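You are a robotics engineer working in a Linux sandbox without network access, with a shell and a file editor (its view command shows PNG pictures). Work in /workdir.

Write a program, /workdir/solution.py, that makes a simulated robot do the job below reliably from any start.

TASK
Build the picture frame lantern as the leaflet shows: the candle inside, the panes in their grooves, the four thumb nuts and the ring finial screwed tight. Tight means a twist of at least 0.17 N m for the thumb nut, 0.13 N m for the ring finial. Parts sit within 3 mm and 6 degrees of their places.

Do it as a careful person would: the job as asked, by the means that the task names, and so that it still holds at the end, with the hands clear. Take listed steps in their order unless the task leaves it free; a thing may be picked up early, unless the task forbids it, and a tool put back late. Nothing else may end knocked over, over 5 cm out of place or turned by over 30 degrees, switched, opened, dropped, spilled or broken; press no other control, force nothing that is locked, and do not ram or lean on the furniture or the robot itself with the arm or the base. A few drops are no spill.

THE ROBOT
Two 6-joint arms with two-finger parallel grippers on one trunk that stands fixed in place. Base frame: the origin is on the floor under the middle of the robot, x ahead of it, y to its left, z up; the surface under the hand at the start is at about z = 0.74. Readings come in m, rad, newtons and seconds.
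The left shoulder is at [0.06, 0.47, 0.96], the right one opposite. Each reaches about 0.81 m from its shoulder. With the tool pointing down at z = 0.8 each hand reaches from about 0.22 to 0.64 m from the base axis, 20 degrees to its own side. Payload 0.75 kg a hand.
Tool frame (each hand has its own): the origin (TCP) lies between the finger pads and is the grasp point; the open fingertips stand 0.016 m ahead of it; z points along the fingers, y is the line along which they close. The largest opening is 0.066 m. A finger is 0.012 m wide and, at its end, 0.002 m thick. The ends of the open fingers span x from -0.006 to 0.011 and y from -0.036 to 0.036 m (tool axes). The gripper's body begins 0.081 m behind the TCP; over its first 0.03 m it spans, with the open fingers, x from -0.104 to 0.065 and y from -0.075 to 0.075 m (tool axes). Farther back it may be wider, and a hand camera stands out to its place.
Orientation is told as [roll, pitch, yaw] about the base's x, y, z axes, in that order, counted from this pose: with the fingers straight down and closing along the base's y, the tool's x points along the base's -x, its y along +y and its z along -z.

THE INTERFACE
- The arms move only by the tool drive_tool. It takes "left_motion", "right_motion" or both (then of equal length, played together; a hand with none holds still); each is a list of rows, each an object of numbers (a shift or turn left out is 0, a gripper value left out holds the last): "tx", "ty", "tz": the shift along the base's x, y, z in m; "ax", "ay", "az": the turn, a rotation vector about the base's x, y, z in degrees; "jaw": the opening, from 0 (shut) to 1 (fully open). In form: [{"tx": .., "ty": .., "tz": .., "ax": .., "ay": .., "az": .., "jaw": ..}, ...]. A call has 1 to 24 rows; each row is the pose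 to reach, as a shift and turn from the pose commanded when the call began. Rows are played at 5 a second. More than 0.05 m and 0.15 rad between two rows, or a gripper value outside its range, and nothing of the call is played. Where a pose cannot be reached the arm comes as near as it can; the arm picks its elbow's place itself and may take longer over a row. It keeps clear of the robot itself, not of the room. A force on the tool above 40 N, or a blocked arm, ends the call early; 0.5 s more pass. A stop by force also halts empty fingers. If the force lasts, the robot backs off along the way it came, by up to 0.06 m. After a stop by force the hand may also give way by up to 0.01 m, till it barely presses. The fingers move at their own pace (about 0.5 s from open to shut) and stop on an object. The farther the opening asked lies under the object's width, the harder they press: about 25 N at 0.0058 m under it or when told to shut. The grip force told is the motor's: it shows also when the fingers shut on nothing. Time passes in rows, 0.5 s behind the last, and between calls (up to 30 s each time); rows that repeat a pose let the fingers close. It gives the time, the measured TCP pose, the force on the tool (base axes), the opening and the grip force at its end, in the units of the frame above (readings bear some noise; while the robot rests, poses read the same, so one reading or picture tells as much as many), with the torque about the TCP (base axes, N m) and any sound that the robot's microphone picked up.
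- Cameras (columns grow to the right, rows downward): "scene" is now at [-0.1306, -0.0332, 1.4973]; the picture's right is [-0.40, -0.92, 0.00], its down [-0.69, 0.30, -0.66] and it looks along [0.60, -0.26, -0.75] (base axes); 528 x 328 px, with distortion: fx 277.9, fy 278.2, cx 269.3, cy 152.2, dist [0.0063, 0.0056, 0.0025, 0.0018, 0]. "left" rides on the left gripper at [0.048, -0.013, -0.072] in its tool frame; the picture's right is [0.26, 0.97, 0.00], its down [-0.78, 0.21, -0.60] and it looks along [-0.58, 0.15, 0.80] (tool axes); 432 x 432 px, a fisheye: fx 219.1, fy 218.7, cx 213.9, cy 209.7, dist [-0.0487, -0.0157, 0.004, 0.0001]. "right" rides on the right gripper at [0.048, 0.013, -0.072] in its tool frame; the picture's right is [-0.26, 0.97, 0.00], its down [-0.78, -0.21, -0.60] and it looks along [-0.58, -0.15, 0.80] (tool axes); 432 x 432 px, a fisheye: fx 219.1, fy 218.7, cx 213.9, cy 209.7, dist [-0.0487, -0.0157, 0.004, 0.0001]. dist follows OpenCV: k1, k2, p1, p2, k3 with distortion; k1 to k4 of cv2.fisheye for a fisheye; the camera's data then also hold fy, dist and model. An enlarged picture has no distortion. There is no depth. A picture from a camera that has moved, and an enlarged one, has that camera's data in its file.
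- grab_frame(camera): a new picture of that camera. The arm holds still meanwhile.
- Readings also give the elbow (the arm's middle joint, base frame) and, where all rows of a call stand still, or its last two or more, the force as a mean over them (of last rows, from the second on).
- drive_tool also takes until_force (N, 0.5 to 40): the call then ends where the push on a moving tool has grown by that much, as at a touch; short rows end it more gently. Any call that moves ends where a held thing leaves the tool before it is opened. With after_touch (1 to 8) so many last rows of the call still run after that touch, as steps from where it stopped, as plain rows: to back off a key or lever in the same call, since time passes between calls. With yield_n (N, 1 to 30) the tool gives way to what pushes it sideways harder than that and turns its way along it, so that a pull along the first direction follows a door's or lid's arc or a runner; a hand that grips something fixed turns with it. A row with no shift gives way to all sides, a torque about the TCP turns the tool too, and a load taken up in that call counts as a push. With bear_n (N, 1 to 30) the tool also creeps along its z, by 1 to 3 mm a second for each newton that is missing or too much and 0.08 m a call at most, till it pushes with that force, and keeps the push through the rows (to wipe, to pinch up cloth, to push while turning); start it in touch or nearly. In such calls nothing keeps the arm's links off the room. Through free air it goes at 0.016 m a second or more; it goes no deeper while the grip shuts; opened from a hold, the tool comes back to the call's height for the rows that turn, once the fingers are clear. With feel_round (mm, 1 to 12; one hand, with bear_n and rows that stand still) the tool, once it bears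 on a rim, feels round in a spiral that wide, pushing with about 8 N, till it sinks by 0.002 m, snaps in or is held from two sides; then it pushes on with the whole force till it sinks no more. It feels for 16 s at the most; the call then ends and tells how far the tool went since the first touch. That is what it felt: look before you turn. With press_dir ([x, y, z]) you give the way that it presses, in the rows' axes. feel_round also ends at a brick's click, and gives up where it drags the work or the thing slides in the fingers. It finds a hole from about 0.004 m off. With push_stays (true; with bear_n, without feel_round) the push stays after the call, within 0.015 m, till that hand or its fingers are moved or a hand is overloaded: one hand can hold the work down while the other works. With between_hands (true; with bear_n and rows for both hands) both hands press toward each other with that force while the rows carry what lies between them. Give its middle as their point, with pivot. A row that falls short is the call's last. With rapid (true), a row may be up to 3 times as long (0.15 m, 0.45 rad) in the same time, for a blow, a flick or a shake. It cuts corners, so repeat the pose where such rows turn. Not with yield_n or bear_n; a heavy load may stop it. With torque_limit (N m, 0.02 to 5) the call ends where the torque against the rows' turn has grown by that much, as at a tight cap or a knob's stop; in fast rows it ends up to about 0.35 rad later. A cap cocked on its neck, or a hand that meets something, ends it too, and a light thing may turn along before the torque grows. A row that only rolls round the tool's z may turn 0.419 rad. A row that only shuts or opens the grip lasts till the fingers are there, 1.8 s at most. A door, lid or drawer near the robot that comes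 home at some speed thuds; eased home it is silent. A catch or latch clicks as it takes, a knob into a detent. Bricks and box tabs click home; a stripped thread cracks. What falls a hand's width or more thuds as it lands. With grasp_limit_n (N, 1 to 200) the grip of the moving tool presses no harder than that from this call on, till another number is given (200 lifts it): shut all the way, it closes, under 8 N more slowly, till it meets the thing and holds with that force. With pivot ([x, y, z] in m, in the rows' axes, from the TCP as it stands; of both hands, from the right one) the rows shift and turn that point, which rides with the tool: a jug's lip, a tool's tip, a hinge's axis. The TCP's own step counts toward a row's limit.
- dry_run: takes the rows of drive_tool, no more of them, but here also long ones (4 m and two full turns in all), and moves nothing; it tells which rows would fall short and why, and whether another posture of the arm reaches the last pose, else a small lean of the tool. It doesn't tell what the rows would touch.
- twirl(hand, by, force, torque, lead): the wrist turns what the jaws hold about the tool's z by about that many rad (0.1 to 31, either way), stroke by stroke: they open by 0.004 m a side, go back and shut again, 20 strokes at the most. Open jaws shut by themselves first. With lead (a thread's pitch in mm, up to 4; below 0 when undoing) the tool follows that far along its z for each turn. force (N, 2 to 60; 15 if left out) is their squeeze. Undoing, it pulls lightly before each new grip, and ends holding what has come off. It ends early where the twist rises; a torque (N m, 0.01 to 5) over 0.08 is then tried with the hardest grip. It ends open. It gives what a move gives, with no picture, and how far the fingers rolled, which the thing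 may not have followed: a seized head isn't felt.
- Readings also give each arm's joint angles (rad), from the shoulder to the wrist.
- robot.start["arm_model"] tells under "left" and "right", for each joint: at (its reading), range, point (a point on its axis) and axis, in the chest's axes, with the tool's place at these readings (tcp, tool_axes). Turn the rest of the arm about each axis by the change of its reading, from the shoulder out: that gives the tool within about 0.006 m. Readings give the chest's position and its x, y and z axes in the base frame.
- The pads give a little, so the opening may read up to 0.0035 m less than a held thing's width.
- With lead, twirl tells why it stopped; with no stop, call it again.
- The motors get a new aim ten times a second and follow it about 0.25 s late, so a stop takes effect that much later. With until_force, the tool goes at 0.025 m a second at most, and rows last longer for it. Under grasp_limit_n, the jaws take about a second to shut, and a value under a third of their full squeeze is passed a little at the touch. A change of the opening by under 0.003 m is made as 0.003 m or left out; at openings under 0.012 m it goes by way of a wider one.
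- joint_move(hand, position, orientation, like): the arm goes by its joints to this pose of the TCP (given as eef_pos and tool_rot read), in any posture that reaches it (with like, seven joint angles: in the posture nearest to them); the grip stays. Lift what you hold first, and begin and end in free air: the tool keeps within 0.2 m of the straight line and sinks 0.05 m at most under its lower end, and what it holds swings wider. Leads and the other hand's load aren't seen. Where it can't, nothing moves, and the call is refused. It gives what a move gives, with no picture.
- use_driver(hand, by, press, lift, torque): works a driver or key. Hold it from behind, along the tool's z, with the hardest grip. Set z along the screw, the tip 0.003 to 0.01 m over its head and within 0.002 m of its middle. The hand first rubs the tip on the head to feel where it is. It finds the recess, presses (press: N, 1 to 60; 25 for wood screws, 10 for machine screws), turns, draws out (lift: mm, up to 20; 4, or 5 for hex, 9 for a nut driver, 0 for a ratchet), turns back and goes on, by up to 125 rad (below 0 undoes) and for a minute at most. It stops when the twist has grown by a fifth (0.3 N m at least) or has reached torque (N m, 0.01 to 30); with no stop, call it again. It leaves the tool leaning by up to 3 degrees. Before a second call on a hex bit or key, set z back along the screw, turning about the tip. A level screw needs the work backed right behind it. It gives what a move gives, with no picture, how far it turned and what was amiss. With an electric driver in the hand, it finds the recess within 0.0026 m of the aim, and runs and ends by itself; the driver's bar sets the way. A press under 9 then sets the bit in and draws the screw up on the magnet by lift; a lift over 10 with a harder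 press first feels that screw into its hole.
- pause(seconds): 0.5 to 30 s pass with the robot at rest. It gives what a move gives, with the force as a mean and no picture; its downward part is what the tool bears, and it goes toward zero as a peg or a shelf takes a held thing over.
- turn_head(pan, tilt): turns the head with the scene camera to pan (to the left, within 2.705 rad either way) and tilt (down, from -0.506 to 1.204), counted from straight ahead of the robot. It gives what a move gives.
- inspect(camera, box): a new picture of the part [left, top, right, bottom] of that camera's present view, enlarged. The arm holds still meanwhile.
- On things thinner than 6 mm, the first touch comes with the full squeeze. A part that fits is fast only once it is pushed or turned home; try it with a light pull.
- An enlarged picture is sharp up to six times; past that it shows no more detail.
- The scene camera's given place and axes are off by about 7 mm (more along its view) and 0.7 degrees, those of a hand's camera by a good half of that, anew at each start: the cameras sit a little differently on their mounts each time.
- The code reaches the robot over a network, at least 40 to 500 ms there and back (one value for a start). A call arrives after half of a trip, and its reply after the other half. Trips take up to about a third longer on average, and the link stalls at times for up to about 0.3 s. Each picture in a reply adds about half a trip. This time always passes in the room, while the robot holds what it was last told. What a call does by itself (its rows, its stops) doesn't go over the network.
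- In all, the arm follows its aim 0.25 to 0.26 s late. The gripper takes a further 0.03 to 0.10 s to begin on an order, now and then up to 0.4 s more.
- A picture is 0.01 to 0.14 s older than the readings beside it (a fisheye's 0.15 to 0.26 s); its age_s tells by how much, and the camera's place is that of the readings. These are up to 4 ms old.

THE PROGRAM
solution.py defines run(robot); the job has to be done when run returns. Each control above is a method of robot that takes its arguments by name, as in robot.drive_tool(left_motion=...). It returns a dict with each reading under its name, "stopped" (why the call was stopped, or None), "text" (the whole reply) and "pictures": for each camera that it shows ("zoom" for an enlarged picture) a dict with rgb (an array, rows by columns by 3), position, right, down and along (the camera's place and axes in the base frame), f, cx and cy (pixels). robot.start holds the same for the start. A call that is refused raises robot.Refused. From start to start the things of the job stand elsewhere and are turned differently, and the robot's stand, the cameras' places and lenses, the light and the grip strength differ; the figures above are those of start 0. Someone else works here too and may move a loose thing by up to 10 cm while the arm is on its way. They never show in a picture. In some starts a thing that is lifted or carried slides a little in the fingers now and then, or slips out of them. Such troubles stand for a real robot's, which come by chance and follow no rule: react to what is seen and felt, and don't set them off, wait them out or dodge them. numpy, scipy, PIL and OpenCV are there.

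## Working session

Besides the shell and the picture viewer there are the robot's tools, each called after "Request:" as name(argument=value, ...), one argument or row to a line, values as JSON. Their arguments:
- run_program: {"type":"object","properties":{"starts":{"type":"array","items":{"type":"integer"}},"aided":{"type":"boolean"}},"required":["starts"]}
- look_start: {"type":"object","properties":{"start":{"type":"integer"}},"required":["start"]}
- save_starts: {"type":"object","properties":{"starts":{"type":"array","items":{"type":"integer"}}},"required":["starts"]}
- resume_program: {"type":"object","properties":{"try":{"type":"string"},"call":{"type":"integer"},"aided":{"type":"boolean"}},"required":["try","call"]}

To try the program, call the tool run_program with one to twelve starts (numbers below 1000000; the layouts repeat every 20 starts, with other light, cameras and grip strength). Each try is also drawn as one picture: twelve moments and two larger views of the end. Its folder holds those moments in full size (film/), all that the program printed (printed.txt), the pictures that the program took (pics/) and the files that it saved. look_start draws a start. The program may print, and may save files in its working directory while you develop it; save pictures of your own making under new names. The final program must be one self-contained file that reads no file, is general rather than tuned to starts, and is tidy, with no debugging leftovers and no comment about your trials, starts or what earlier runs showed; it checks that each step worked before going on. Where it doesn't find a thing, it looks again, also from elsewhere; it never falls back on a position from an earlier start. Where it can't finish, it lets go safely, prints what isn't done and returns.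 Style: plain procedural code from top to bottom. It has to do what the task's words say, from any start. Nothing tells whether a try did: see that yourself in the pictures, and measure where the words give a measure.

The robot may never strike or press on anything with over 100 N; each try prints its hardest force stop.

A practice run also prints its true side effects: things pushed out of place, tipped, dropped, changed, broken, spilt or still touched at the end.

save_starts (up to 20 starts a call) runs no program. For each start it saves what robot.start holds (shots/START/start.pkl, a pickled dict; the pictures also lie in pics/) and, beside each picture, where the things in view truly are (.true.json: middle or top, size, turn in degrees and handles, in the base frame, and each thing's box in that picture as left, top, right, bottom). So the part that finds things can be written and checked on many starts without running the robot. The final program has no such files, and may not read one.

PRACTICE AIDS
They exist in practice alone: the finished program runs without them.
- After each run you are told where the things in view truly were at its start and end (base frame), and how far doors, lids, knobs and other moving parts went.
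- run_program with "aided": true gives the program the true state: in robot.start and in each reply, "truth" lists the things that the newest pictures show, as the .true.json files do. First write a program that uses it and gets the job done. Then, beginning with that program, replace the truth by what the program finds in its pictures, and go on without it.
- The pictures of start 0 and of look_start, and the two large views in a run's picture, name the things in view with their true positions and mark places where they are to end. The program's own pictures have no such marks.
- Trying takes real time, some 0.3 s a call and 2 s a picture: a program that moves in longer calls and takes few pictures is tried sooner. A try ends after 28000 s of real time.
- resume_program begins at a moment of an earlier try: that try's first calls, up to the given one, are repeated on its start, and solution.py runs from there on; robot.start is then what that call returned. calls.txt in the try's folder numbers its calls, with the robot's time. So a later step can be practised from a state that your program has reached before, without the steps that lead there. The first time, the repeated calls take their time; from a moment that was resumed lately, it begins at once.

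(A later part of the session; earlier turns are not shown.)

```bash
cd /workdir && cat src/40_looks.py src/50_plan.py
```

```text
# ---------------------------------------------------------------- the scene camera

TABLE = 0.74


def box_around(view, points, least=0):
    """The part of a picture that holds the points, at least so many pixels wide."""
    pixels, size = project(view, points), np.array(view.rgb.shape[1::-1])
    half = np.maximum((np.ptp(pixels, axis=0) / size).max() * size, least * size / size[0]) / 2
    half = np.minimum(half, size / 2 - 2)
    middle = np.clip((pixels.min(0) + pixels.max(0)) / 2, half + 1, size - half - 1)
    return [int(value) for value in np.r_[middle - half, middle + half]]


def enlarge(camera, box):
    return make_view(command("inspect", camera=camera, box=box)["pictures"]["zoom"])


def mat_corners(view, height, spacing):
    """The corners of the largest blue patch on the table, or None."""
    x, y = np.meshgrid(np.arange(0.1, 0.9, spacing), np.arange(-0.9, 0.9, spacing))
    points = np.stack([x, y, np.full(x.shape, height)], -1)
    pixels = project(view, points)
    blue = is_blue(pick_pixels(cv2.GaussianBlur(view.rgb, (0, 0), 1.0), pixels)) & in_picture(view, pixels)
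    patches = ndimage.label(ndimage.binary_opening(ndimage.binary_closing(blue, iterations=2), iterations=2))[0]
    sizes = np.bincount(patches.ravel())[1:]
    if sizes.max(initial=0) * spacing ** 2 < 0.03:
        return None
    corners = cv2.boxPoints(cv2.minAreaRect(points[patches == sizes.argmax() + 1][:, :2].astype(np.float32)))
    return np.c_[corners, np.full(4, height)]


def panorama():
    """One sharp scene picture of the mat and what stands on it, put together from enlarged ones."""
    size, zoom = np.array(S.scene.rgb.shape[1::-1]), 1100 / S.scene.focal[0]
    rim = S.mat + 0.02 * unit(S.mat - S.mat.mean(0))
    spots = np.linspace(np.linspace(rim[0], rim[1], 30), np.linspace(rim[3], rim[2], 30), 30).reshape(-1, 3)
    pixels = np.clip(project(S.scene, np.r_[spots, spots + 0.15 * Z]), 4, size - 5)
    low, high, middle = pixels.min(0), pixels.max(0), pixels.mean(0)
    view = SimpleNamespace(**{**vars(S.scene), "focal": S.scene.focal * zoom, "centre": (S.scene.centre - low) * zoom})
    view.rgb = np.zeros((*((high - low) * zoom).astype(int)[::-1], 3), np.float32)
    half = size / zoom / 2
    cells = ((pixels - low) / (high - low + 1e-6) * np.ceil((high - low) / half / 2)).astype(int) @ [1, 100]
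    groups = [pixels[cells == cell] for cell in np.unique(cells)]
    for group in sorted(groups, key=lambda group: norm(group.mean(0) - middle)):
        at = np.clip(middle, group.max(0) - half, group.min(0) + half)
        tile = enlarge("scene", [int(value) for value in np.r_[at - half - 3, at + half + 4]])
        scale = view.focal / tile.focal
        warp = np.c_[np.diag(scale), view.centre - scale * tile.centre]
        rgb, cover = (cv2.warpAffine(image, warp, view.rgb.shape[1::-1], flags=cv2.INTER_CUBIC)
                      for image in (tile.rgb, np.pad(np.ones(np.array(tile.rgb.shape[:2]) - 4), 2)))
        both, fresh = (cover > 0.5) & (view.rgb[..., 2] > 0), (cover > 0.5) & (view.rgb[..., 2] == 0)
        gain = np.median(view.rgb[both] / rgb[both].clip(1), 0) if both.any() else 1
        view.rgb[fresh] = (gain * rgb[fresh]).clip(1)
    return view


def find_mat():
    """Turns the head to the mat and sets up the world frame on its grid; gives a picture of it."""
    for pan in (0.0, -0.6, 0.6):
        command("turn_head", pan=pan, tilt=0.95)
        S.scene = make_view(command("grab_frame", camera="scene")["pictures"]["scene"])
        S.mat = mat_corners(S.scene, TABLE, 4 * MM)
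        if S.mat is None:
            continue
        way = S.mat.mean(0) + 0.05 * Z - S.scene.pose[:3, 3]
        command("turn_head", pan=float(np.arctan2(way[1], way[0])), tilt=float(np.arctan2(-way[2], norm(way[:2]))))
        S.scene = make_view(command("grab_frame", camera="scene")["pictures"]["scene"])
        view = panorama()
        if level_on_grid(view):
            return view
    raise Trouble("the mat is not in sight")


def level_on_grid(view):
    sight, planes = grid_points(view, 1.0)
    lines = np.cross(planes @ view.pose[:3, :3].T, Z)
    S.grid = shift(z=TABLE) @ spin(np.angle(np.exp(4j * np.arctan2(lines[:, 1], lines[:, 0])).sum()) / 4)
    seen = fit_grid(sight, planes, view.focal[0], view.told, True)
    if seen is None:
        return False
    centre = S.mat.mean(0)
    told = view.told @ inverse(seen.pose)
    level = shift(*apply(told, centre)) @ spin(heading(told)) @ shift(*-centre)
    S.grid, S.scene.pose = level @ S.grid, level @ seen.pose
    view.pose = S.scene.pose
    S.mat = mat_corners(view, S.grid[2, 3], 2 * MM)
    return S.mat is not None


# ---------------------------------------------------------------- finding parts

def silhouette(view, form, pose):
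    mask = np.zeros(view.rgb.shape[:2], np.uint8)
    for hull in form.hulls:
        cv2.fillConvexPoly(mask, cv2.convexHull(project(view, apply(pose, hull)).round().astype(np.int32)), 1)
    return mask > 0


def colour_masks(view):
    """Where dark, brass and pale parts may be."""
    rgb = view.plain
    blue = is_blue(rgb)
    mat = np.median(rgb[blue], 0)
    dark = rgb.max(-1) < 0.5 * mat[2]
    brass = rgb[..., 2] / mat[2] < 0.6 * rgb[..., 1] / mat[1]
    return {"dark": dark & ~brass, "brass": brass, "pale": ~blue & ~ndimage.binary_erosion(dark, iterations=3)}


def edge_maps(view):
    """For eight directions, how surely an edge runs across it close to each pixel."""
    gx, gy = edge_slopes(view)
    angles = np.arange(8) * np.pi / 8
    sizes = [norm(gx * np.float32(np.cos(angle)) + gy * np.float32(np.sin(angle))) for angle in angles]
    contrast = (np.array(sizes) - np.roll(sizes, 4, 0)).clip(0) / (view.plain.mean(-1) + 40)
    return ndimage.gaussian_filter(contrast ** 2 / (contrast ** 2 + 0.04 ** 2), (0, 0.7, 0.7))


def nearest_pixels(view, points):
    pixels = project(view, points).round().astype(int)
    return pixels[..., 1].clip(0, view.rgb.shape[0] - 1), pixels[..., 0].clip(0, view.rgb.shape[1] - 1)


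def edge_score(view, maps, form, pose, shifts):
    """How well a shape's edges meet the picture's, for each of some small shifts."""
    _, points, across = visible_edges(view, form, pose, [])
    if len(points) < 12:
        return np.zeros(len(shifts))
    points, across = points[::len(points) // 100 + 1], across[::len(points) // 100 + 1]
    along = project(view, points + MM * np.cross(across, unit(points - view.pose[:3, 3]))) - project(view, points)
    direction = np.round(np.arctan2(along[:, 0], -along[:, 1]) * 8 / np.pi).astype(int) % 8
    return maps[(direction, *nearest_pixels(view, points + shifts[:, None]))].mean(1)


def candidates(view, maps, coloured, part_kind, rest, spots):
    """Likely poses of a part that lies as in rest, as pairs of score and pose."""
    form, found = part_kind.racked, []
    period = part_kind.period if tilt(rest) < 0.1 else 2 * np.pi
    inner = np.random.default_rng(0).permutation(form.inner)[:32]
    allowed, fill = ndimage.binary_dilation(coloured, iterations=2), ndimage.gaussian_filter(coloured * 1.0, 0.8)
    for yaw in np.arange(0, period + 1e-6, 3.5 * MM / form.radius):
        pose, places, misses = spin(yaw) @ rest, spots, np.zeros(len(spots), int)
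        for number, point in enumerate(apply(pose, inner[:14])):
            misses = misses + ~allowed[nearest_pixels(view, places + point)]
            places, misses = places[misses <= number // 5], misses[misses <= number // 5]
        cells = np.floor(places[:, 0] / 0.1) * 100 + np.floor(places[:, 1] / 0.1)
        for cell in np.unique(cells):
            group = places[cells == cell]
            scores = edge_score(view, maps, form, shift(*group.mean(0)) @ pose, group - group.mean(0))
            scores *= fill[nearest_pixels(view, group[:, None] + apply(pose, inner))].mean(1)
            scores *= silhouette(view, form, shift(*group.mean(0)) @ pose).sum() ** 0.5
            for apart in (4 * MM, 15 * MM, 0):
                best = group[scores.argmax()]
                found.append((scores.max(), shift(*best) @ pose))
                scores = scores * (norm(group - best) > apart)
    return found


def search(view, part_kind, rests, parts):
    """Looks for parts of a kind all over the mat, apart from some known parts; gives the best fit or None."""
    if not hasattr(view, "maps"):
        view.maps, view.masks = edge_maps(view), colour_masks(view)
    taken = np.zeros(view.rgb.shape[:2], bool)
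    for part in parts:
        taken |= silhouette(view, part.kind.form, part.pose)
    coloured = view.masks[part_kind.colour] | taken
    maps = view.maps * ~ndimage.binary_dilation(taken, iterations=1)
    low, high = S.mat.min(0), S.mat.max(0)
    x, y = np.meshgrid(np.arange(low[0], high[0], 2 * MM), np.arange(low[1], high[1], 2 * MM))
    spots = np.c_[x.ravel(), y.ravel(), np.full(x.size, S.grid[2, 3])]
    found = [pair for rest in rests for pair in candidates(view, maps, coloured, part_kind, rest, spots)]
    guesses = []
    for _, pose in sorted(found, key=lambda pair: -pair[0]):
        if len(guesses) < 7 and all(norm(gap(pose, other)[:3]) > 4 * MM for other in guesses):
            guesses.append(pose)
    others = [(part.kind.form, part.pose, 1.5 * MM) for part in parts]
    fits = [fit_shape([(view, others)], part_kind.racked, pose, spread(2.5, 0.3, 0.6, 3)) for pose in guesses]
    for fit in fits:
        own = silhouette(view, part_kind.racked, fit.pose)
        fit.share *= np.sqrt((coloured & own & ~taken).sum() / max((own & ~taken).sum(), 0.7 * own.sum(), 1))
        fit.area = own.sum()
    return max((fit for fit in fits if fit.share > 0.3), key=lambda fit: fit.share * fit.area ** 0.5, default=None)


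def new_part(part_kind, pose, **state):
    S.parts.append(SimpleNamespace(**{"kind": part_kind, "pose": pose, "built": part_kind is BASE, "lost": False,
                                      "heights": [pose[2, 3]], **state}))


def known(*apart):
    """The parts whose places are known, apart from some."""
    return [part for part in S.parts if not part.lost and all(part is not other for other in apart)]


def find_rack(view, part):
    """Looks for the rack that a part comes on."""
    rack, others = part.kind.rack, [(other.kind.form, other.pose, 0.5 * MM) for other in known()]
    floor = shift(z=S.grid[2, 3] - part.pose[2, 3]) @ upright(part.pose)
    if rack is PEG:
        return new_part(PEG, floor)
    yaws = np.arange(0, rack.period - 1e-6, 15 * DEG if rack is CROSS else part.kind.period)
    fit = max((fit_shape([(view, others)], rack.form, floor @ spin(yaw), spread(3, 0.2, 0.2, 4)) for yaw in yaws),
              key=lambda fit: fit.share)
    note("rack", rack.name, fit.share, gap(fit.pose, floor) * 1000)
    if fit.share > 0.3:
        new_part(rack, upright(fit.pose))


def survey(view):
    """Finds the parts of the kit and their racks. A part that is not found counts as lost."""
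    S.parts = []
    for part_kind in KINDS:
        heights = np.unique([0, part_kind.raised])
        for _ in range(part_kind.count):
            fit = search(view, part_kind, [shift(z=part_kind.raised)], known())
            if fit is None:
                new_part(part_kind, shift(*S.mat.mean(0)), lost=True)
            else:
                note("found", part_kind.name, fit.share, fit.pose[:3, 3] * 1000, heading(fit.pose) / DEG)
                new_part(part_kind, fit.pose, heights=S.grid[2, 3] + heights)
    for part in known():
        if part.kind.rack is not None:
            find_rack(view, part)


# ---------------------------------------------------------------- the hand cameras

GRID_BOX = [110, 25, 320, 235]


def hand_shapes(tool, opening, margin):
    fingers = [tool @ spin(angle) @ shift(y=opening / 2) for angle in (0, np.pi)]
    return [(FINGER, pose, margin) for pose in fingers] + [(PALM, tool, margin)]


def in_the_way(parts, own=None):
    """What may hide some parts from the scene camera, or from the camera of the arm own."""
    others = [(other.kind.form, other.pose, 0.5 * MM) for other in known(*parts)]
    for arm in S.arms:
        shapes = hand_shapes(tool_pose(arm), arm.opening, 1.0 * MM if arm is own else 3 * MM)
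        others += shapes[:2] if arm is own else shapes
    return others


def hand_view(arm, box):
    view = enlarge(arm.name, box)
    view.pose = tool_pose(arm) @ camera_mount(arm)
    return view


def close_up(arm, points):
    """An enlarged picture of the points, from the arm's camera or, with no arm, from the scene camera."""
    if arm is None:
        view = enlarge("scene", box_around(S.scene, points, 88))
        view.pose = S.scene.pose
        return view
    arm.lens.pose = tool_pose(arm) @ camera_mount(arm)
    ahead = unit(points - arm.lens.pose[:3, 3]) @ arm.lens.pose[:3, 2] > 0.62
    return hand_view(arm, box_around(arm.lens, points[ahead], 72) if ahead.any() else GRID_BOX)


def read_grid(view, rough=False):
    points = grid_points(view)
    return fit_grid(*points, view.focal[0], view.pose, rough) or fit_grid(*points, view.focal[0], view.pose, True)


def look(arm):
    """Corrects the joint readings by a picture of the grid; gives the picture."""
    view = hand_view(arm, GRID_BOX)
    seen = read_grid(view)
    if seen is not None:
        camera, slope, _ = camera_slopes(arm, arm.joints)
        weighted = slope.T @ seen.certainty
        total = weighted @ slope + np.eye(6) / (3 * ENCODER_NOISE) ** 2
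        correction = np.linalg.solve(total, weighted @ gap(seen.pose, camera))
        note("look", correction * 1000, len(seen.miss), seen.miss.std() * 1000)
        if abs(correction).max() < 0.02:
            arm.correction = correction
            view.pose = tool_pose(arm) @ camera_mount(arm)
            view.seen = seen
    return view


def learn_from(arm, seen):
    arm.sightings.append((arm.joints.copy(), seen))
    calibrate(arm)
    arm.correction = np.zeros(6)
    for axis in (0, 1):
        lines, misses = seen.line[seen.axis == axis], seen.miss[seen.axis == axis]
        S.misprint[axis] += 0.4 * np.bincount(lines, misses, 200) / (np.bincount(lines, minlength=200) + 60)


def grid_cell(view):
    """The grid repeats: this gives the shift of the camera, by whole cells, at which the parts fit its picture."""
    cells = np.array([[x, y, 0] for x in range(-2, 3) for y in range(-2, 3)]) @ S.grid[:3, :3].T * GRID
    near = np.array([[x, y, 0] for x in (-1, 0, 1) for y in (-1, 0, 1)]) * 0.7 * MM
    maps, votes = edge_maps(view), np.zeros(len(cells))
    for part in known():
        scores = edge_score(view, maps, part.kind.form, part.pose, (near - cells[:, None]).reshape(-1, 3))
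        votes += scores.reshape(len(cells), -1).max(1) ** 2
    second, first = np.sort(votes)[-2:]
    note("cell", cells[votes.argmax()], first, second)
    return cells[votes.argmax()] if first > 1.3 * second else None


def park(arm):
    """Takes the hand to its own side, out of the scene camera's view of the mat."""
    move(arm, [reach(arm, shift(0.32, arm.pivots[0][1], 1.05) @ FINGERS_DOWN)])


def calibrate_arm(arm):
    """Looks at the mat from many poses."""
    middle, side = S.mat.mean(0), np.sign(arm.pivots[0][1])
    across = np.clip(side * np.array([0.08, 0.2, 0.32]), S.mat[:, 1].min() + 0.1, S.mat[:, 1].max() - 0.1)
    stops = [(1, 0, 0, 0), (0, 60, -20, -20), (2, 130, 25, -10), (1, 90, 0, 25), (0, 20, -10, -30), (2, -40, -25, 15),
             (1, -120, 25, -15), (0, -80, -25, -5), (2, -10, 5, -30), (1, 30, 20, 10), (0, -30, -15, -15)]
    for place, yaw, roll, pitch in stops:
        lean = frame(turn(np.array([-side * roll, pitch, 0]) * DEG) @ turn(yaw * DEG * Z))
        joints = reach(arm, shift(middle[0], across[place], middle[2]) @ lean @ shift(z=0.25) @ FINGERS_DOWN)
        if joints is None:
            continue
        move(arm, [joints])
        view = hand_view(arm, GRID_BOX)
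        seen = read_grid(view, True)
        if seen is None:
            continue
        view.pose = seen.pose
        cell = grid_cell(view)
        if cell is not None:
            seen.pose = shift(*cell) @ seen.pose
            note("cal", gap(seen.pose, camera_slopes(arm, arm.joints)[0]) * 1000, len(seen.miss))
            learn_from(arm, seen)
    note("calibration", arm.name, arm.calibration * 1000)
    if len(arm.sightings) < 5:
        raise Trouble(f"the {arm.name} camera does not make out the mat")


# ---------------------------------------------------------------- planning

BITE = 11 * MM  # how far ahead of the TCP the fingertips hold a thing
SPARE = 16 * MM  # how much wider than a part the fingers open
STRETCH = 0.594  # the farthest that the wrist is taken from the shoulder
STEEPEST = 56 * DEG  # the most that a hand leans
MAT = 6 * MM  # the mat's thickness


def inside(points, form, pose, margin):
    local = apply(inverse(pose), points)
    local = local[(abs(local - form.middle) < form.half + margin).all(1)]
    return len(local) > 0 and any((local @ planes[:, :3].T + planes[:, 3] < margin).all(1).any()
                                  for planes in form.solids)


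def ground(points):
    """The height of the mat or the table under the points."""
    local, corners = apply(inverse(S.grid), points)[..., :2], apply(inverse(S.grid), S.mat)[:, :2]
    return S.grid[2, 3] - MAT * ((local < corners.min(0) - 2 * MM) | (local > corners.max(0) + 2 * MM)).any(-1)


def collides(shapes, parts):
    """Whether shapes, each with its pose and margin, meet the table, what stands behind the mat, or parts."""
    for form, pose, margin in shapes:
        corners, points = apply(pose, form.corners), apply(pose, form.skin)
        behind = corners[:, 0] - 0.15 * (corners[:, 2] - TABLE) > S.mat[:, 0].max() + 0.02
        if behind.any() or (corners[:, 2] < ground(corners) + margin).any():
            return True
        for part in parts:
            other = part.kind.bulk
            apart = abs(apply(inverse(pose) @ part.pose, other.middle) - form.middle) - form.half
            if norm(apart.clip(0)) < other.radius + margin:
                if inside(points, other, part.pose, margin) or inside(apply(part.pose, other.skin), form, pose, margin):
                    return True
    return False


def lowest(form, pose):
    return apply(pose, form.corners)[:, 2].min()


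def highest(form, pose):
    return apply(pose, form.corners)[:, 2].max()


def clear_height(held):
    return 0.02 + max(highest(part.kind.form, part.pose) for part in known(held))


def column(arm, tool, rise, spacing=0.015, slanting=0.0):
    """Tool poses from tool upward, for the first slanting in the plane of the pads.

    They bend toward the shoulder where the arm could not reach.
    """
    poses, slant = [], Z - tool[:3, 1] * tool[2, 1]
    for height in np.linspace(0, max(rise, 0), int(max(rise, 0) / spacing) + 2):
        pose = shift(*slant[:2] / slant[2] * min(height, slanting), height) @ tool
        wrist = apply(pose, -0.2 * Z) - apply(stand(arm), arm.pivots[1])
        excess = max(norm(wrist[:2]) - np.sqrt(STRETCH ** 2 - wrist[2] ** 2), 0)
        poses.append(shift(*-excess * unit(wrist[:2])) @ pose)
    return poses


def leaning(tool):
    return np.arccos(np.clip(-tool[2, 2], -1, 1))


def strain(arm, tool, straight_up):
    """The cost of a tool pose from which the hand has to go straight up so far; inf if it is out of reach."""
    wrists = np.array([apply(shift(z=height) @ tool, -0.2 * Z) for height in (0, straight_up)])
    stretch = norm(wrists - apply(stand(arm), arm.pivots[1])).max()
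    joints = reach(arm, tool) if stretch < STRETCH else None
    if joints is None or abs(joints[5]) > 2.7 or abs(joints[3]) > 1.5 or joints[4] < 0.3:
        return np.inf
    return leaning(tool) / (10 * DEG) + 0.3 * abs(heading(tool @ FINGERS_DOWN)) + max(stretch - 0.565, 0) / 0.008


def has_room(arm, part, pose, way, straight_up):
    """Whether the open hand can come down to a part at pose."""
    tool, form, others = pose @ way.tool, part.kind.bulk, known(part)
    itself = [SimpleNamespace(kind=part.kind, pose=pose)]
    for step in column(arm, tool, max(clear_height(part) - lowest(form, pose), straight_up), slanting=0.02):
        shapes = hand_shapes(step, way.opening, 0.4 * MM)[:2] + [(PALM, step, 5 * MM)]
        if step[2, 3] < tool[2, 3] + 0.03 and collides(shapes, itself):
            return False
        if norm(step[:2, 3] - tool[:2, 3]) > MM and tilt(pose) < 0.05:
            shapes.append((form, step @ inverse(way.tool), 8 * MM))
        if collides(shapes, others):
            return False
    return True


def access(arm, part, poses, way, straight_up):
    """Of some poses of a part, the one that the hand gets at best, with its cost."""
    costs = [strain(arm, pose @ way.tool, straight_up) for pose in poses]
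    for number in np.argsort(costs):
        if costs[number] < np.inf and has_room(arm, part, poses[number], way, straight_up):
            return costs[number], poses[number]
    return np.inf, None


def turns(part_kind):
    return [spin(angle) for angle in np.arange(0, 2 * np.pi - 1e-6, part_kind.period or 15 * DEG)]


def ways_to_hold(part_kind):
    """Each way has the tool's pose in the part's frame as the hand comes (tool) and once it holds (grip).

    The two differ where a pane lies too flat: one finger goes under its edge, and it swings in line as it is lifted.
    """
    for number, place in enumerate(part_kind.holds):
        for lean in np.arange(-place.scope, place.scope + 1e-6, 5 * DEG if part_kind is not PANE else 10 * DEG):
            pads = place.pose @ spin(lean, Y)
            for shy in (0, 3 * MM):
                grip = pads @ shift(z=BITE + shy) @ FINGERS_DOWN
                yield SimpleNamespace(tool=grip, grip=grip, place=place, opening=min(place.width + SPARE, OPEN),
                                      cost=(number > 0) * (part_kind is not CROWN) + shy / MM, scoop=False)
            for slope in np.array([-50, -40, -30, -15, 15, 30, 40, 50]) * DEG if part_kind is PANE else []:
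                for depth in (0.012, 0.007) if abs(lean) < 25 * DEG else ():
                    edge, ahead = place.pose @ shift(z=8 * MM) @ spin(lean, Y), shift(z=0.016 - depth) @ FINGERS_DOWN
                    rise = depth * np.tan(slope)
                    yield SimpleNamespace(
                        tool=edge @ spin(slope, X) @ shift(y=-rise / 2) @ ahead, grip=edge @ ahead, place=place,
                        opening=abs(rise) + place.width / np.cos(slope) + 7 * MM, scoop=True,
                        cost=(number > 0) + 2 + (0.012 - depth) / MM + abs(slope) / (8 * DEG) + abs(lean) / (10 * DEG))


def leans(poses, tool):
    """How far the hand leans at each of some poses of a part."""
    return np.arccos(np.clip(-np.array(poses)[:, 2] @ tool[:, 2], -1, 1))


def takings(part, source):
    """Each way to hold a part at source, with the turns of the part at which the hand leans little enough."""
    sources = np.array([source @ twist for twist in turns(part.kind)])
    for way in ways_to_hold(part.kind):
        angles = leans(sources, way.tool)
        askew = abs(sources[:, 2] @ way.tool[:, 1])
        takes = sources[(angles < STEEPEST) & (askew < (1 if part.kind.period else 0.15 + askew.min()))]
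        if len(takes) and not (way.scoop and tilt(source) < 10 * DEG):
            yield way, takes


def can_take(arm, part, source):
    return any(access(arm, part, takes, way, 0.03)[0] < np.inf for way, takes in takings(part, source))


def plan(arm, part, source, targets, entry, steepest=STEEPEST, exit=0.03, only=None):
    """The best way to take a part from source to one of the targets, or None.

    It has to go straight for exit at the source and for entry at the target, where the hand leans by steepest at most.
    only: the hold to use, if not any will do.
    """
    options, best = [], None
    for way, takes in takings(part, source):
        puts = np.array(targets)[leans(targets, way.grip) < steepest + 0.02]
        if len(puts) and (only is None or way.place is only and not way.scoop):
            least = way.cost + (leans(takes, way.tool).min() + leans(puts, way.grip).min()) / (10 * DEG)
            options.append((least, way, takes, puts))
    for least, way, takes, puts in sorted(options, key=lambda option: option[0]):
        if best is not None and best.cost < least:
            break
        take, way.source = access(arm, part, takes, way, exit)
        if take < np.inf:
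            holding = SimpleNamespace(tool=way.grip, opening=min(way.place.width + SPARE, OPEN))
            put, way.target = access(arm, part, puts, holding, entry + 0.012)
            way.cost += take + put
            if way.cost < (np.inf if best is None else best.cost):
                best = way
    return best


def free_spots(view, part):
    """Places on the mat with room for a part."""
    form, step = part.kind.form, 4 * MM
    x, y = np.meshgrid(*(np.arange(S.mat[:, axis].min() - 0.01, S.mat[:, axis].max() + 0.01, step) for axis in (0, 1)))
    points = np.stack([x, y, np.full(x.shape, S.grid[2, 3])], -1)
    edge_slopes(view)
    bare = is_blue(view.plain)
    if part.kind.rack is None:
        bare |= ndimage.binary_dilation(silhouette(view, form, part.pose), iterations=3)
    bare = ndimage.binary_closing(bare, iterations=2)[nearest_pixels(view, points)]
    room = ndimage.distance_transform_cdt(bare) * step
    return points[::2, ::2][room[::2, ::2] > abs(form.corners[:, :2]).max() + 0.008]
```

```bash
cd /workdir && cat src/60_hand.py
```

```text
# ---------------------------------------------------------------- moving a hand

HOVER = 3.5 * MM  # the gap at which a part is lined up over its place
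DROP = 10 * MM  # the length of a short descent
LIGHT_GRIP, HARDEST_GRIP = 6, 200
RUN_UP = np.array([5, 8, 8, -10, 8, 10]) * 1e-3


def way_up(arm, tool):
    """The tool poses from tool up to where the hand and what it holds pass over everything."""
    low = apply(tool, 0.016 * Z)[2]
    if arm.held is not None:
        low = min(low, lowest(arm.held.kind.form, tool @ inverse(arm.grip)))
    return column(arm, tool, clear_height(arm.held) - low)


def joint_path(arm, poses, joints):
    path = []
    for pose in poses:
        joints = solve_joints(arm, pose, joints)
        if joints is None:
            raise Trouble("a pose is out of reach")
        path.append(joints)
    return path


def rise(arm):
    poses = way_up(arm, tool_pose(arm))
    if poses[-1][2, 3] - poses[0][2, 3] > 4 * MM:
        move(arm, joint_path(arm, poses[1:], arm.joints))


def travel(arm, goal, jaw=None):
    """Goes up, over everything, and down to goal."""
    rise(arm)
    joints = reach(arm, goal)
    if joints is None:
        raise Trouble("a pose is out of reach")
    move(arm, joint_path(arm, way_up(arm, goal), joints)[::-1], jaw)


def withdraw(arm):
    rise(arm)
    park(arm)


def swoop(arm, goal, height):
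    """Comes down on goal from a height above it, and gives the side from which each joint arrived.

    Small steps make the joints stick and jump. A brisk descent, with a run-up also for the joints that
    it hardly turns, lands in the same place each time.
    """
    poses = column(arm, goal, height, 5.5 * MM, 0.02 * (arm.held is None))
    path = np.array(joint_path(arm, poses[::-1], arm.joints))
    total = path[-1] - path[0]
    ways = np.where(abs(total) < 0.25 * abs(RUN_UP) * height / DROP, np.sign(RUN_UP), np.sign(total))
    run_up = ways * np.maximum(abs(RUN_UP) - ways * total * min(DROP / height, 1), 0)
    path[:2] -= np.outer([1, 0.5], run_up)
    back = path[0] - arm.joints
    top = np.where(abs(back) < 1e-3, arm.aim, aim_for(arm, path[0], np.sign(back)))
    count = int(max(norm(gap(tool_pose(arm, top), tool_pose(arm, arm.aim)) / [0.015, 0.015, 0.015, 0.1, 0.1, 0.1]), 1))
    aims = [*np.linspace(arm.aim, top, count + 1)[1:], top, *(aim_for(arm, joints, ways) for joints in path)]
    for first in range(0, len(aims), 23):
        if not drive(arm, aims[first:first + 23] + aims[first:first + 23][-1:]):
            raise Trouble(f"the {arm.name} arm was stopped on its way")
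    return ways


def settle(arm, goal, tip, within, level, height=DROP):
    """Comes down on goal until a point in the tool's frame lands there, within so much sideways and level in height."""
    for attempt in range(4):
        learn_sag(arm, swoop(arm, goal, DROP if attempt else height))
        miss, ease = gap(goal @ shift(*tip), tool_pose(arm) @ shift(*tip)), 1 + attempt / 4
        note("settle", attempt, miss * 1000, arm.sag * 1000)
        if norm(miss[:2]) < within * ease and abs(miss[2]) < level * ease and norm(miss[3:]) < 0.02 * ease:
            return


def set_jaw(arm, opening, **options):
    drive(arm, [arm.aim] * 3, opening, **options)


def unload(arm):
    """Lets the arm stop pushing on what it touches."""
    drive(arm, [aim_for(arm, arm.joints)])


# ---------------------------------------------------------------- measuring parts

def sights(arm, parts, scene=True):
    """Close pictures of parts, from the arm's camera and the scene camera, with what hides them."""
    points = np.concatenate([apply(part.pose, part.kind.form.corners) for part in parts])
    points = np.r_[points + 5 * MM, points - 5 * MM]
    views = [(close_up(arm, points), in_the_way(parts, arm))]
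    return views + [(close_up(None, points), in_the_way(parts))] if scene else views


def refit(part, views, doubt, about=None):
    doubt = doubt * [1, 1, 1, 1, 1, 1 if part.kind.period else 1e-3]
    fit = fit_shape(views, part.kind.form, part.pose, doubt, about)
    note("fit", part.kind.name, fit.shares, gap(fit.pose, part.pose) * 1000)
    shot(part.kind.name, views, part.kind.form, fit.pose)
    return fit


def check_hold(arm):
    """Makes sure that the hand still holds its part."""
    if not -4.5 * MM < arm.opening - arm.width < 2.5 * MM or arm.opening < 0.7 * MM:
        lose_hold(arm)


def measure_grip(arm):
    """Measures how the part sits in the hand, as it may have slid."""
    check_hold(arm)
    look(arm)
    part, tool = arm.held, tool_pose(arm)
    part.pose = tool @ inverse(arm.grip)
    views, pads = sights(arm, [part]), tool @ shift(z=BITE)
    fit = refit(part, views, np.r_[0.4 * MM, 0.2 * MM, 0.3 * MM, np.array([0.4, 0.8, 0.4]) * DEG], pads)
    for slide, swing, good in ((2.5, 4, 1.0), (5, 10, 0.5)):
        if fit.share < good:
            slid = refit(part, views, np.r_[slide * MM, 0.4 * MM, 1.3 * slide * MM, swing * DEG / np.array([4, 1, 4])], pads)
            fit = slid if slid.share > fit.share + 0.04 else fit
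    if fit.shares[0] < 0.25:
        raise Trouble(f"the {part.kind.name} sits askew in the hand")
    part.pose, arm.grip = fit.pose, inverse(fit.pose) @ tool


# ---------------------------------------------------------------- taking and putting

def is_level(part):
    return tilt(part.pose) < 2.5 * DEG


def locate(arm, part):
    """Measures a loose part from close by. From afar, a part that stands higher looks like one that stands farther."""
    views, fits, guess, level = sights(arm, [part]), [], part.pose, is_level(part)
    sight = part.pose[:3, 3] - S.scene.pose[:3, 3]
    doubt = spread(2.5, 1.0 if len(part.heights) > 1 else 0.3, 0.6, 3) if level else spread(1.5, 1.5, 1.5, 1.5)
    doubt[3] = 2.5 * DEG if part.kind is PANE else doubt[3]
    for height in part.heights if level else [guess[2, 3]]:
        part.pose = shift(*sight * (height - guess[2, 3]) / sight[2]) @ guess
        fits.append(refit(part, views, doubt, part.pose))
    fit = max(fits, key=lambda fit: fit.shares[0])
    if fit.shares[0] < 0.25 or fit.shares.max() < 0.35:
        part.lost = True
        raise Trouble(f"the {part.kind.name} is not where it was")
    part.pose = upright(fit.pose) if level else fit.pose


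def swing_up(arm, lying):
    """Lifts the edge of a scooped pane about its far edge, until the pane is in line with the fingers."""
    tool, part = tool_pose(arm), arm.held
    pads, swing = apply(tool, BITE * Z), gap(part.pose, lying)[3:]
    corners = apply(lying, part.kind.bulk.corners)
    hinge = corners[np.argsort(norm(corners - pads))[-4:]].mean(0)
    poses = [shift(*(turn(swing * share) - np.eye(3)) @ (pads - hinge)) @ tool for share in (0.25, 0.5, 0.75, 1)]
    move(arm, joint_path(arm, poses, arm.joints), pace=0.4)
    set_jaw(arm, 0, grasp_limit_n=HARDEST_GRIP)


def pick(arm, part, way):
    form, pads = part.kind.form, BITE * Z
    part.pose = upright(way.source) if is_level(part) else way.source
    above = max(highest(form, part.pose) - apply(part.pose @ way.tool, pads)[2], 0) + 0.02
    travel(arm, column(arm, part.pose @ way.tool, above, slanting=0.02)[-1], way.opening)
    view = look(arm)
    if view.seen is not None:
        learn_from(arm, view.seen)
    locate(arm, part)
    goal, standing, level = part.pose @ way.tool, part.pose, is_level(part)
    top = column(arm, goal, above, slanting=0.02)[-1]
    if norm(gap(top @ shift(*pads), tool_pose(arm) @ shift(*pads))[:3]) > 3 * MM:
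        move(arm, straight(arm, top))
    settle(arm, goal, pads, MM, np.clip(0.12 * (apply(goal, pads)[2] - lowest(form, standing)), 0.9 * MM, 2 * MM), above)
    set_jaw(arm, 0, grasp_limit_n=LIGHT_GRIP if way.scoop else HARDEST_GRIP)
    arm.held, arm.grip, arm.width = part, way.grip, way.place.width
    part.pose = tool_pose(arm) @ inverse(arm.grip)
    note("closed", part.kind.name, arm.opening * 1000, arm.squeeze)
    if way.scoop:
        swing_up(arm, standing)
    check_hold(arm)
    if level:
        look(arm)
        part.pose = standing
        part.pose = refit(part, sights(arm, [part], False), spread(1, 0.15, 0.6, 2)).pose
        arm.grip = inverse(part.pose) @ tool_pose(arm)
        note("grip", gap(inverse(arm.grip), inverse(way.grip)) * 1000)
    rise(arm)
    check_hold(arm)


def height_over(arm, target):
    return (tool_pose(arm) @ inverse(arm.grip))[2, 3] - target[2, 3]


def wiggle(arm, radius):
    """Circles a little while the held part leans lightly on a rim, so that it finds its way in."""
    pose, angles = shift(z=-5 * MM) @ tool_pose(arm), np.arange(20) * np.pi / 4
    poses = [spin(angle)[:3, 0] * radius * (0.5 + 0.033 * angle) for angle in angles] + [np.zeros(3)] * 2
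    aims = [solve_joints(arm, shift(*aside) @ pose, arm.joints) for aside in poses]
    drive(arm, [aim_for(arm, joints) for joints in [arm.joints, *aims] if joints is not None])
    note("wiggle", radius * 1000, arm.force)


def lower(arm, target):
    """Lowers the held part into its place and presses on it; tells whether the hand got there."""
    wiggled = False
    while height_over(arm, target) > 1.2 * MM:
        height = height_over(arm, target)
        goal = max(height - 0.035, 0.01) if height > 0.018 else -3 * MM
        follow(arm, straight(arm, shift(z=goal) @ target @ arm.grip), pace=0.4)
        note("lower", goal * 1000, gap(tool_pose(arm) @ inverse(arm.grip), target) * 1000, arm.force)
        check_hold(arm)
        if height_over(arm, target) > (goal + 6 * MM if goal > 0 else 1.2 * MM):
            if wiggled:
                return False
            wiggle(arm, 4 * MM)
            wiggled = True
    return True


def let_go(arm):
    unload(arm)
    arm.held = None
    set_jaw(arm, min(arm.width + SPARE, OPEN))
```

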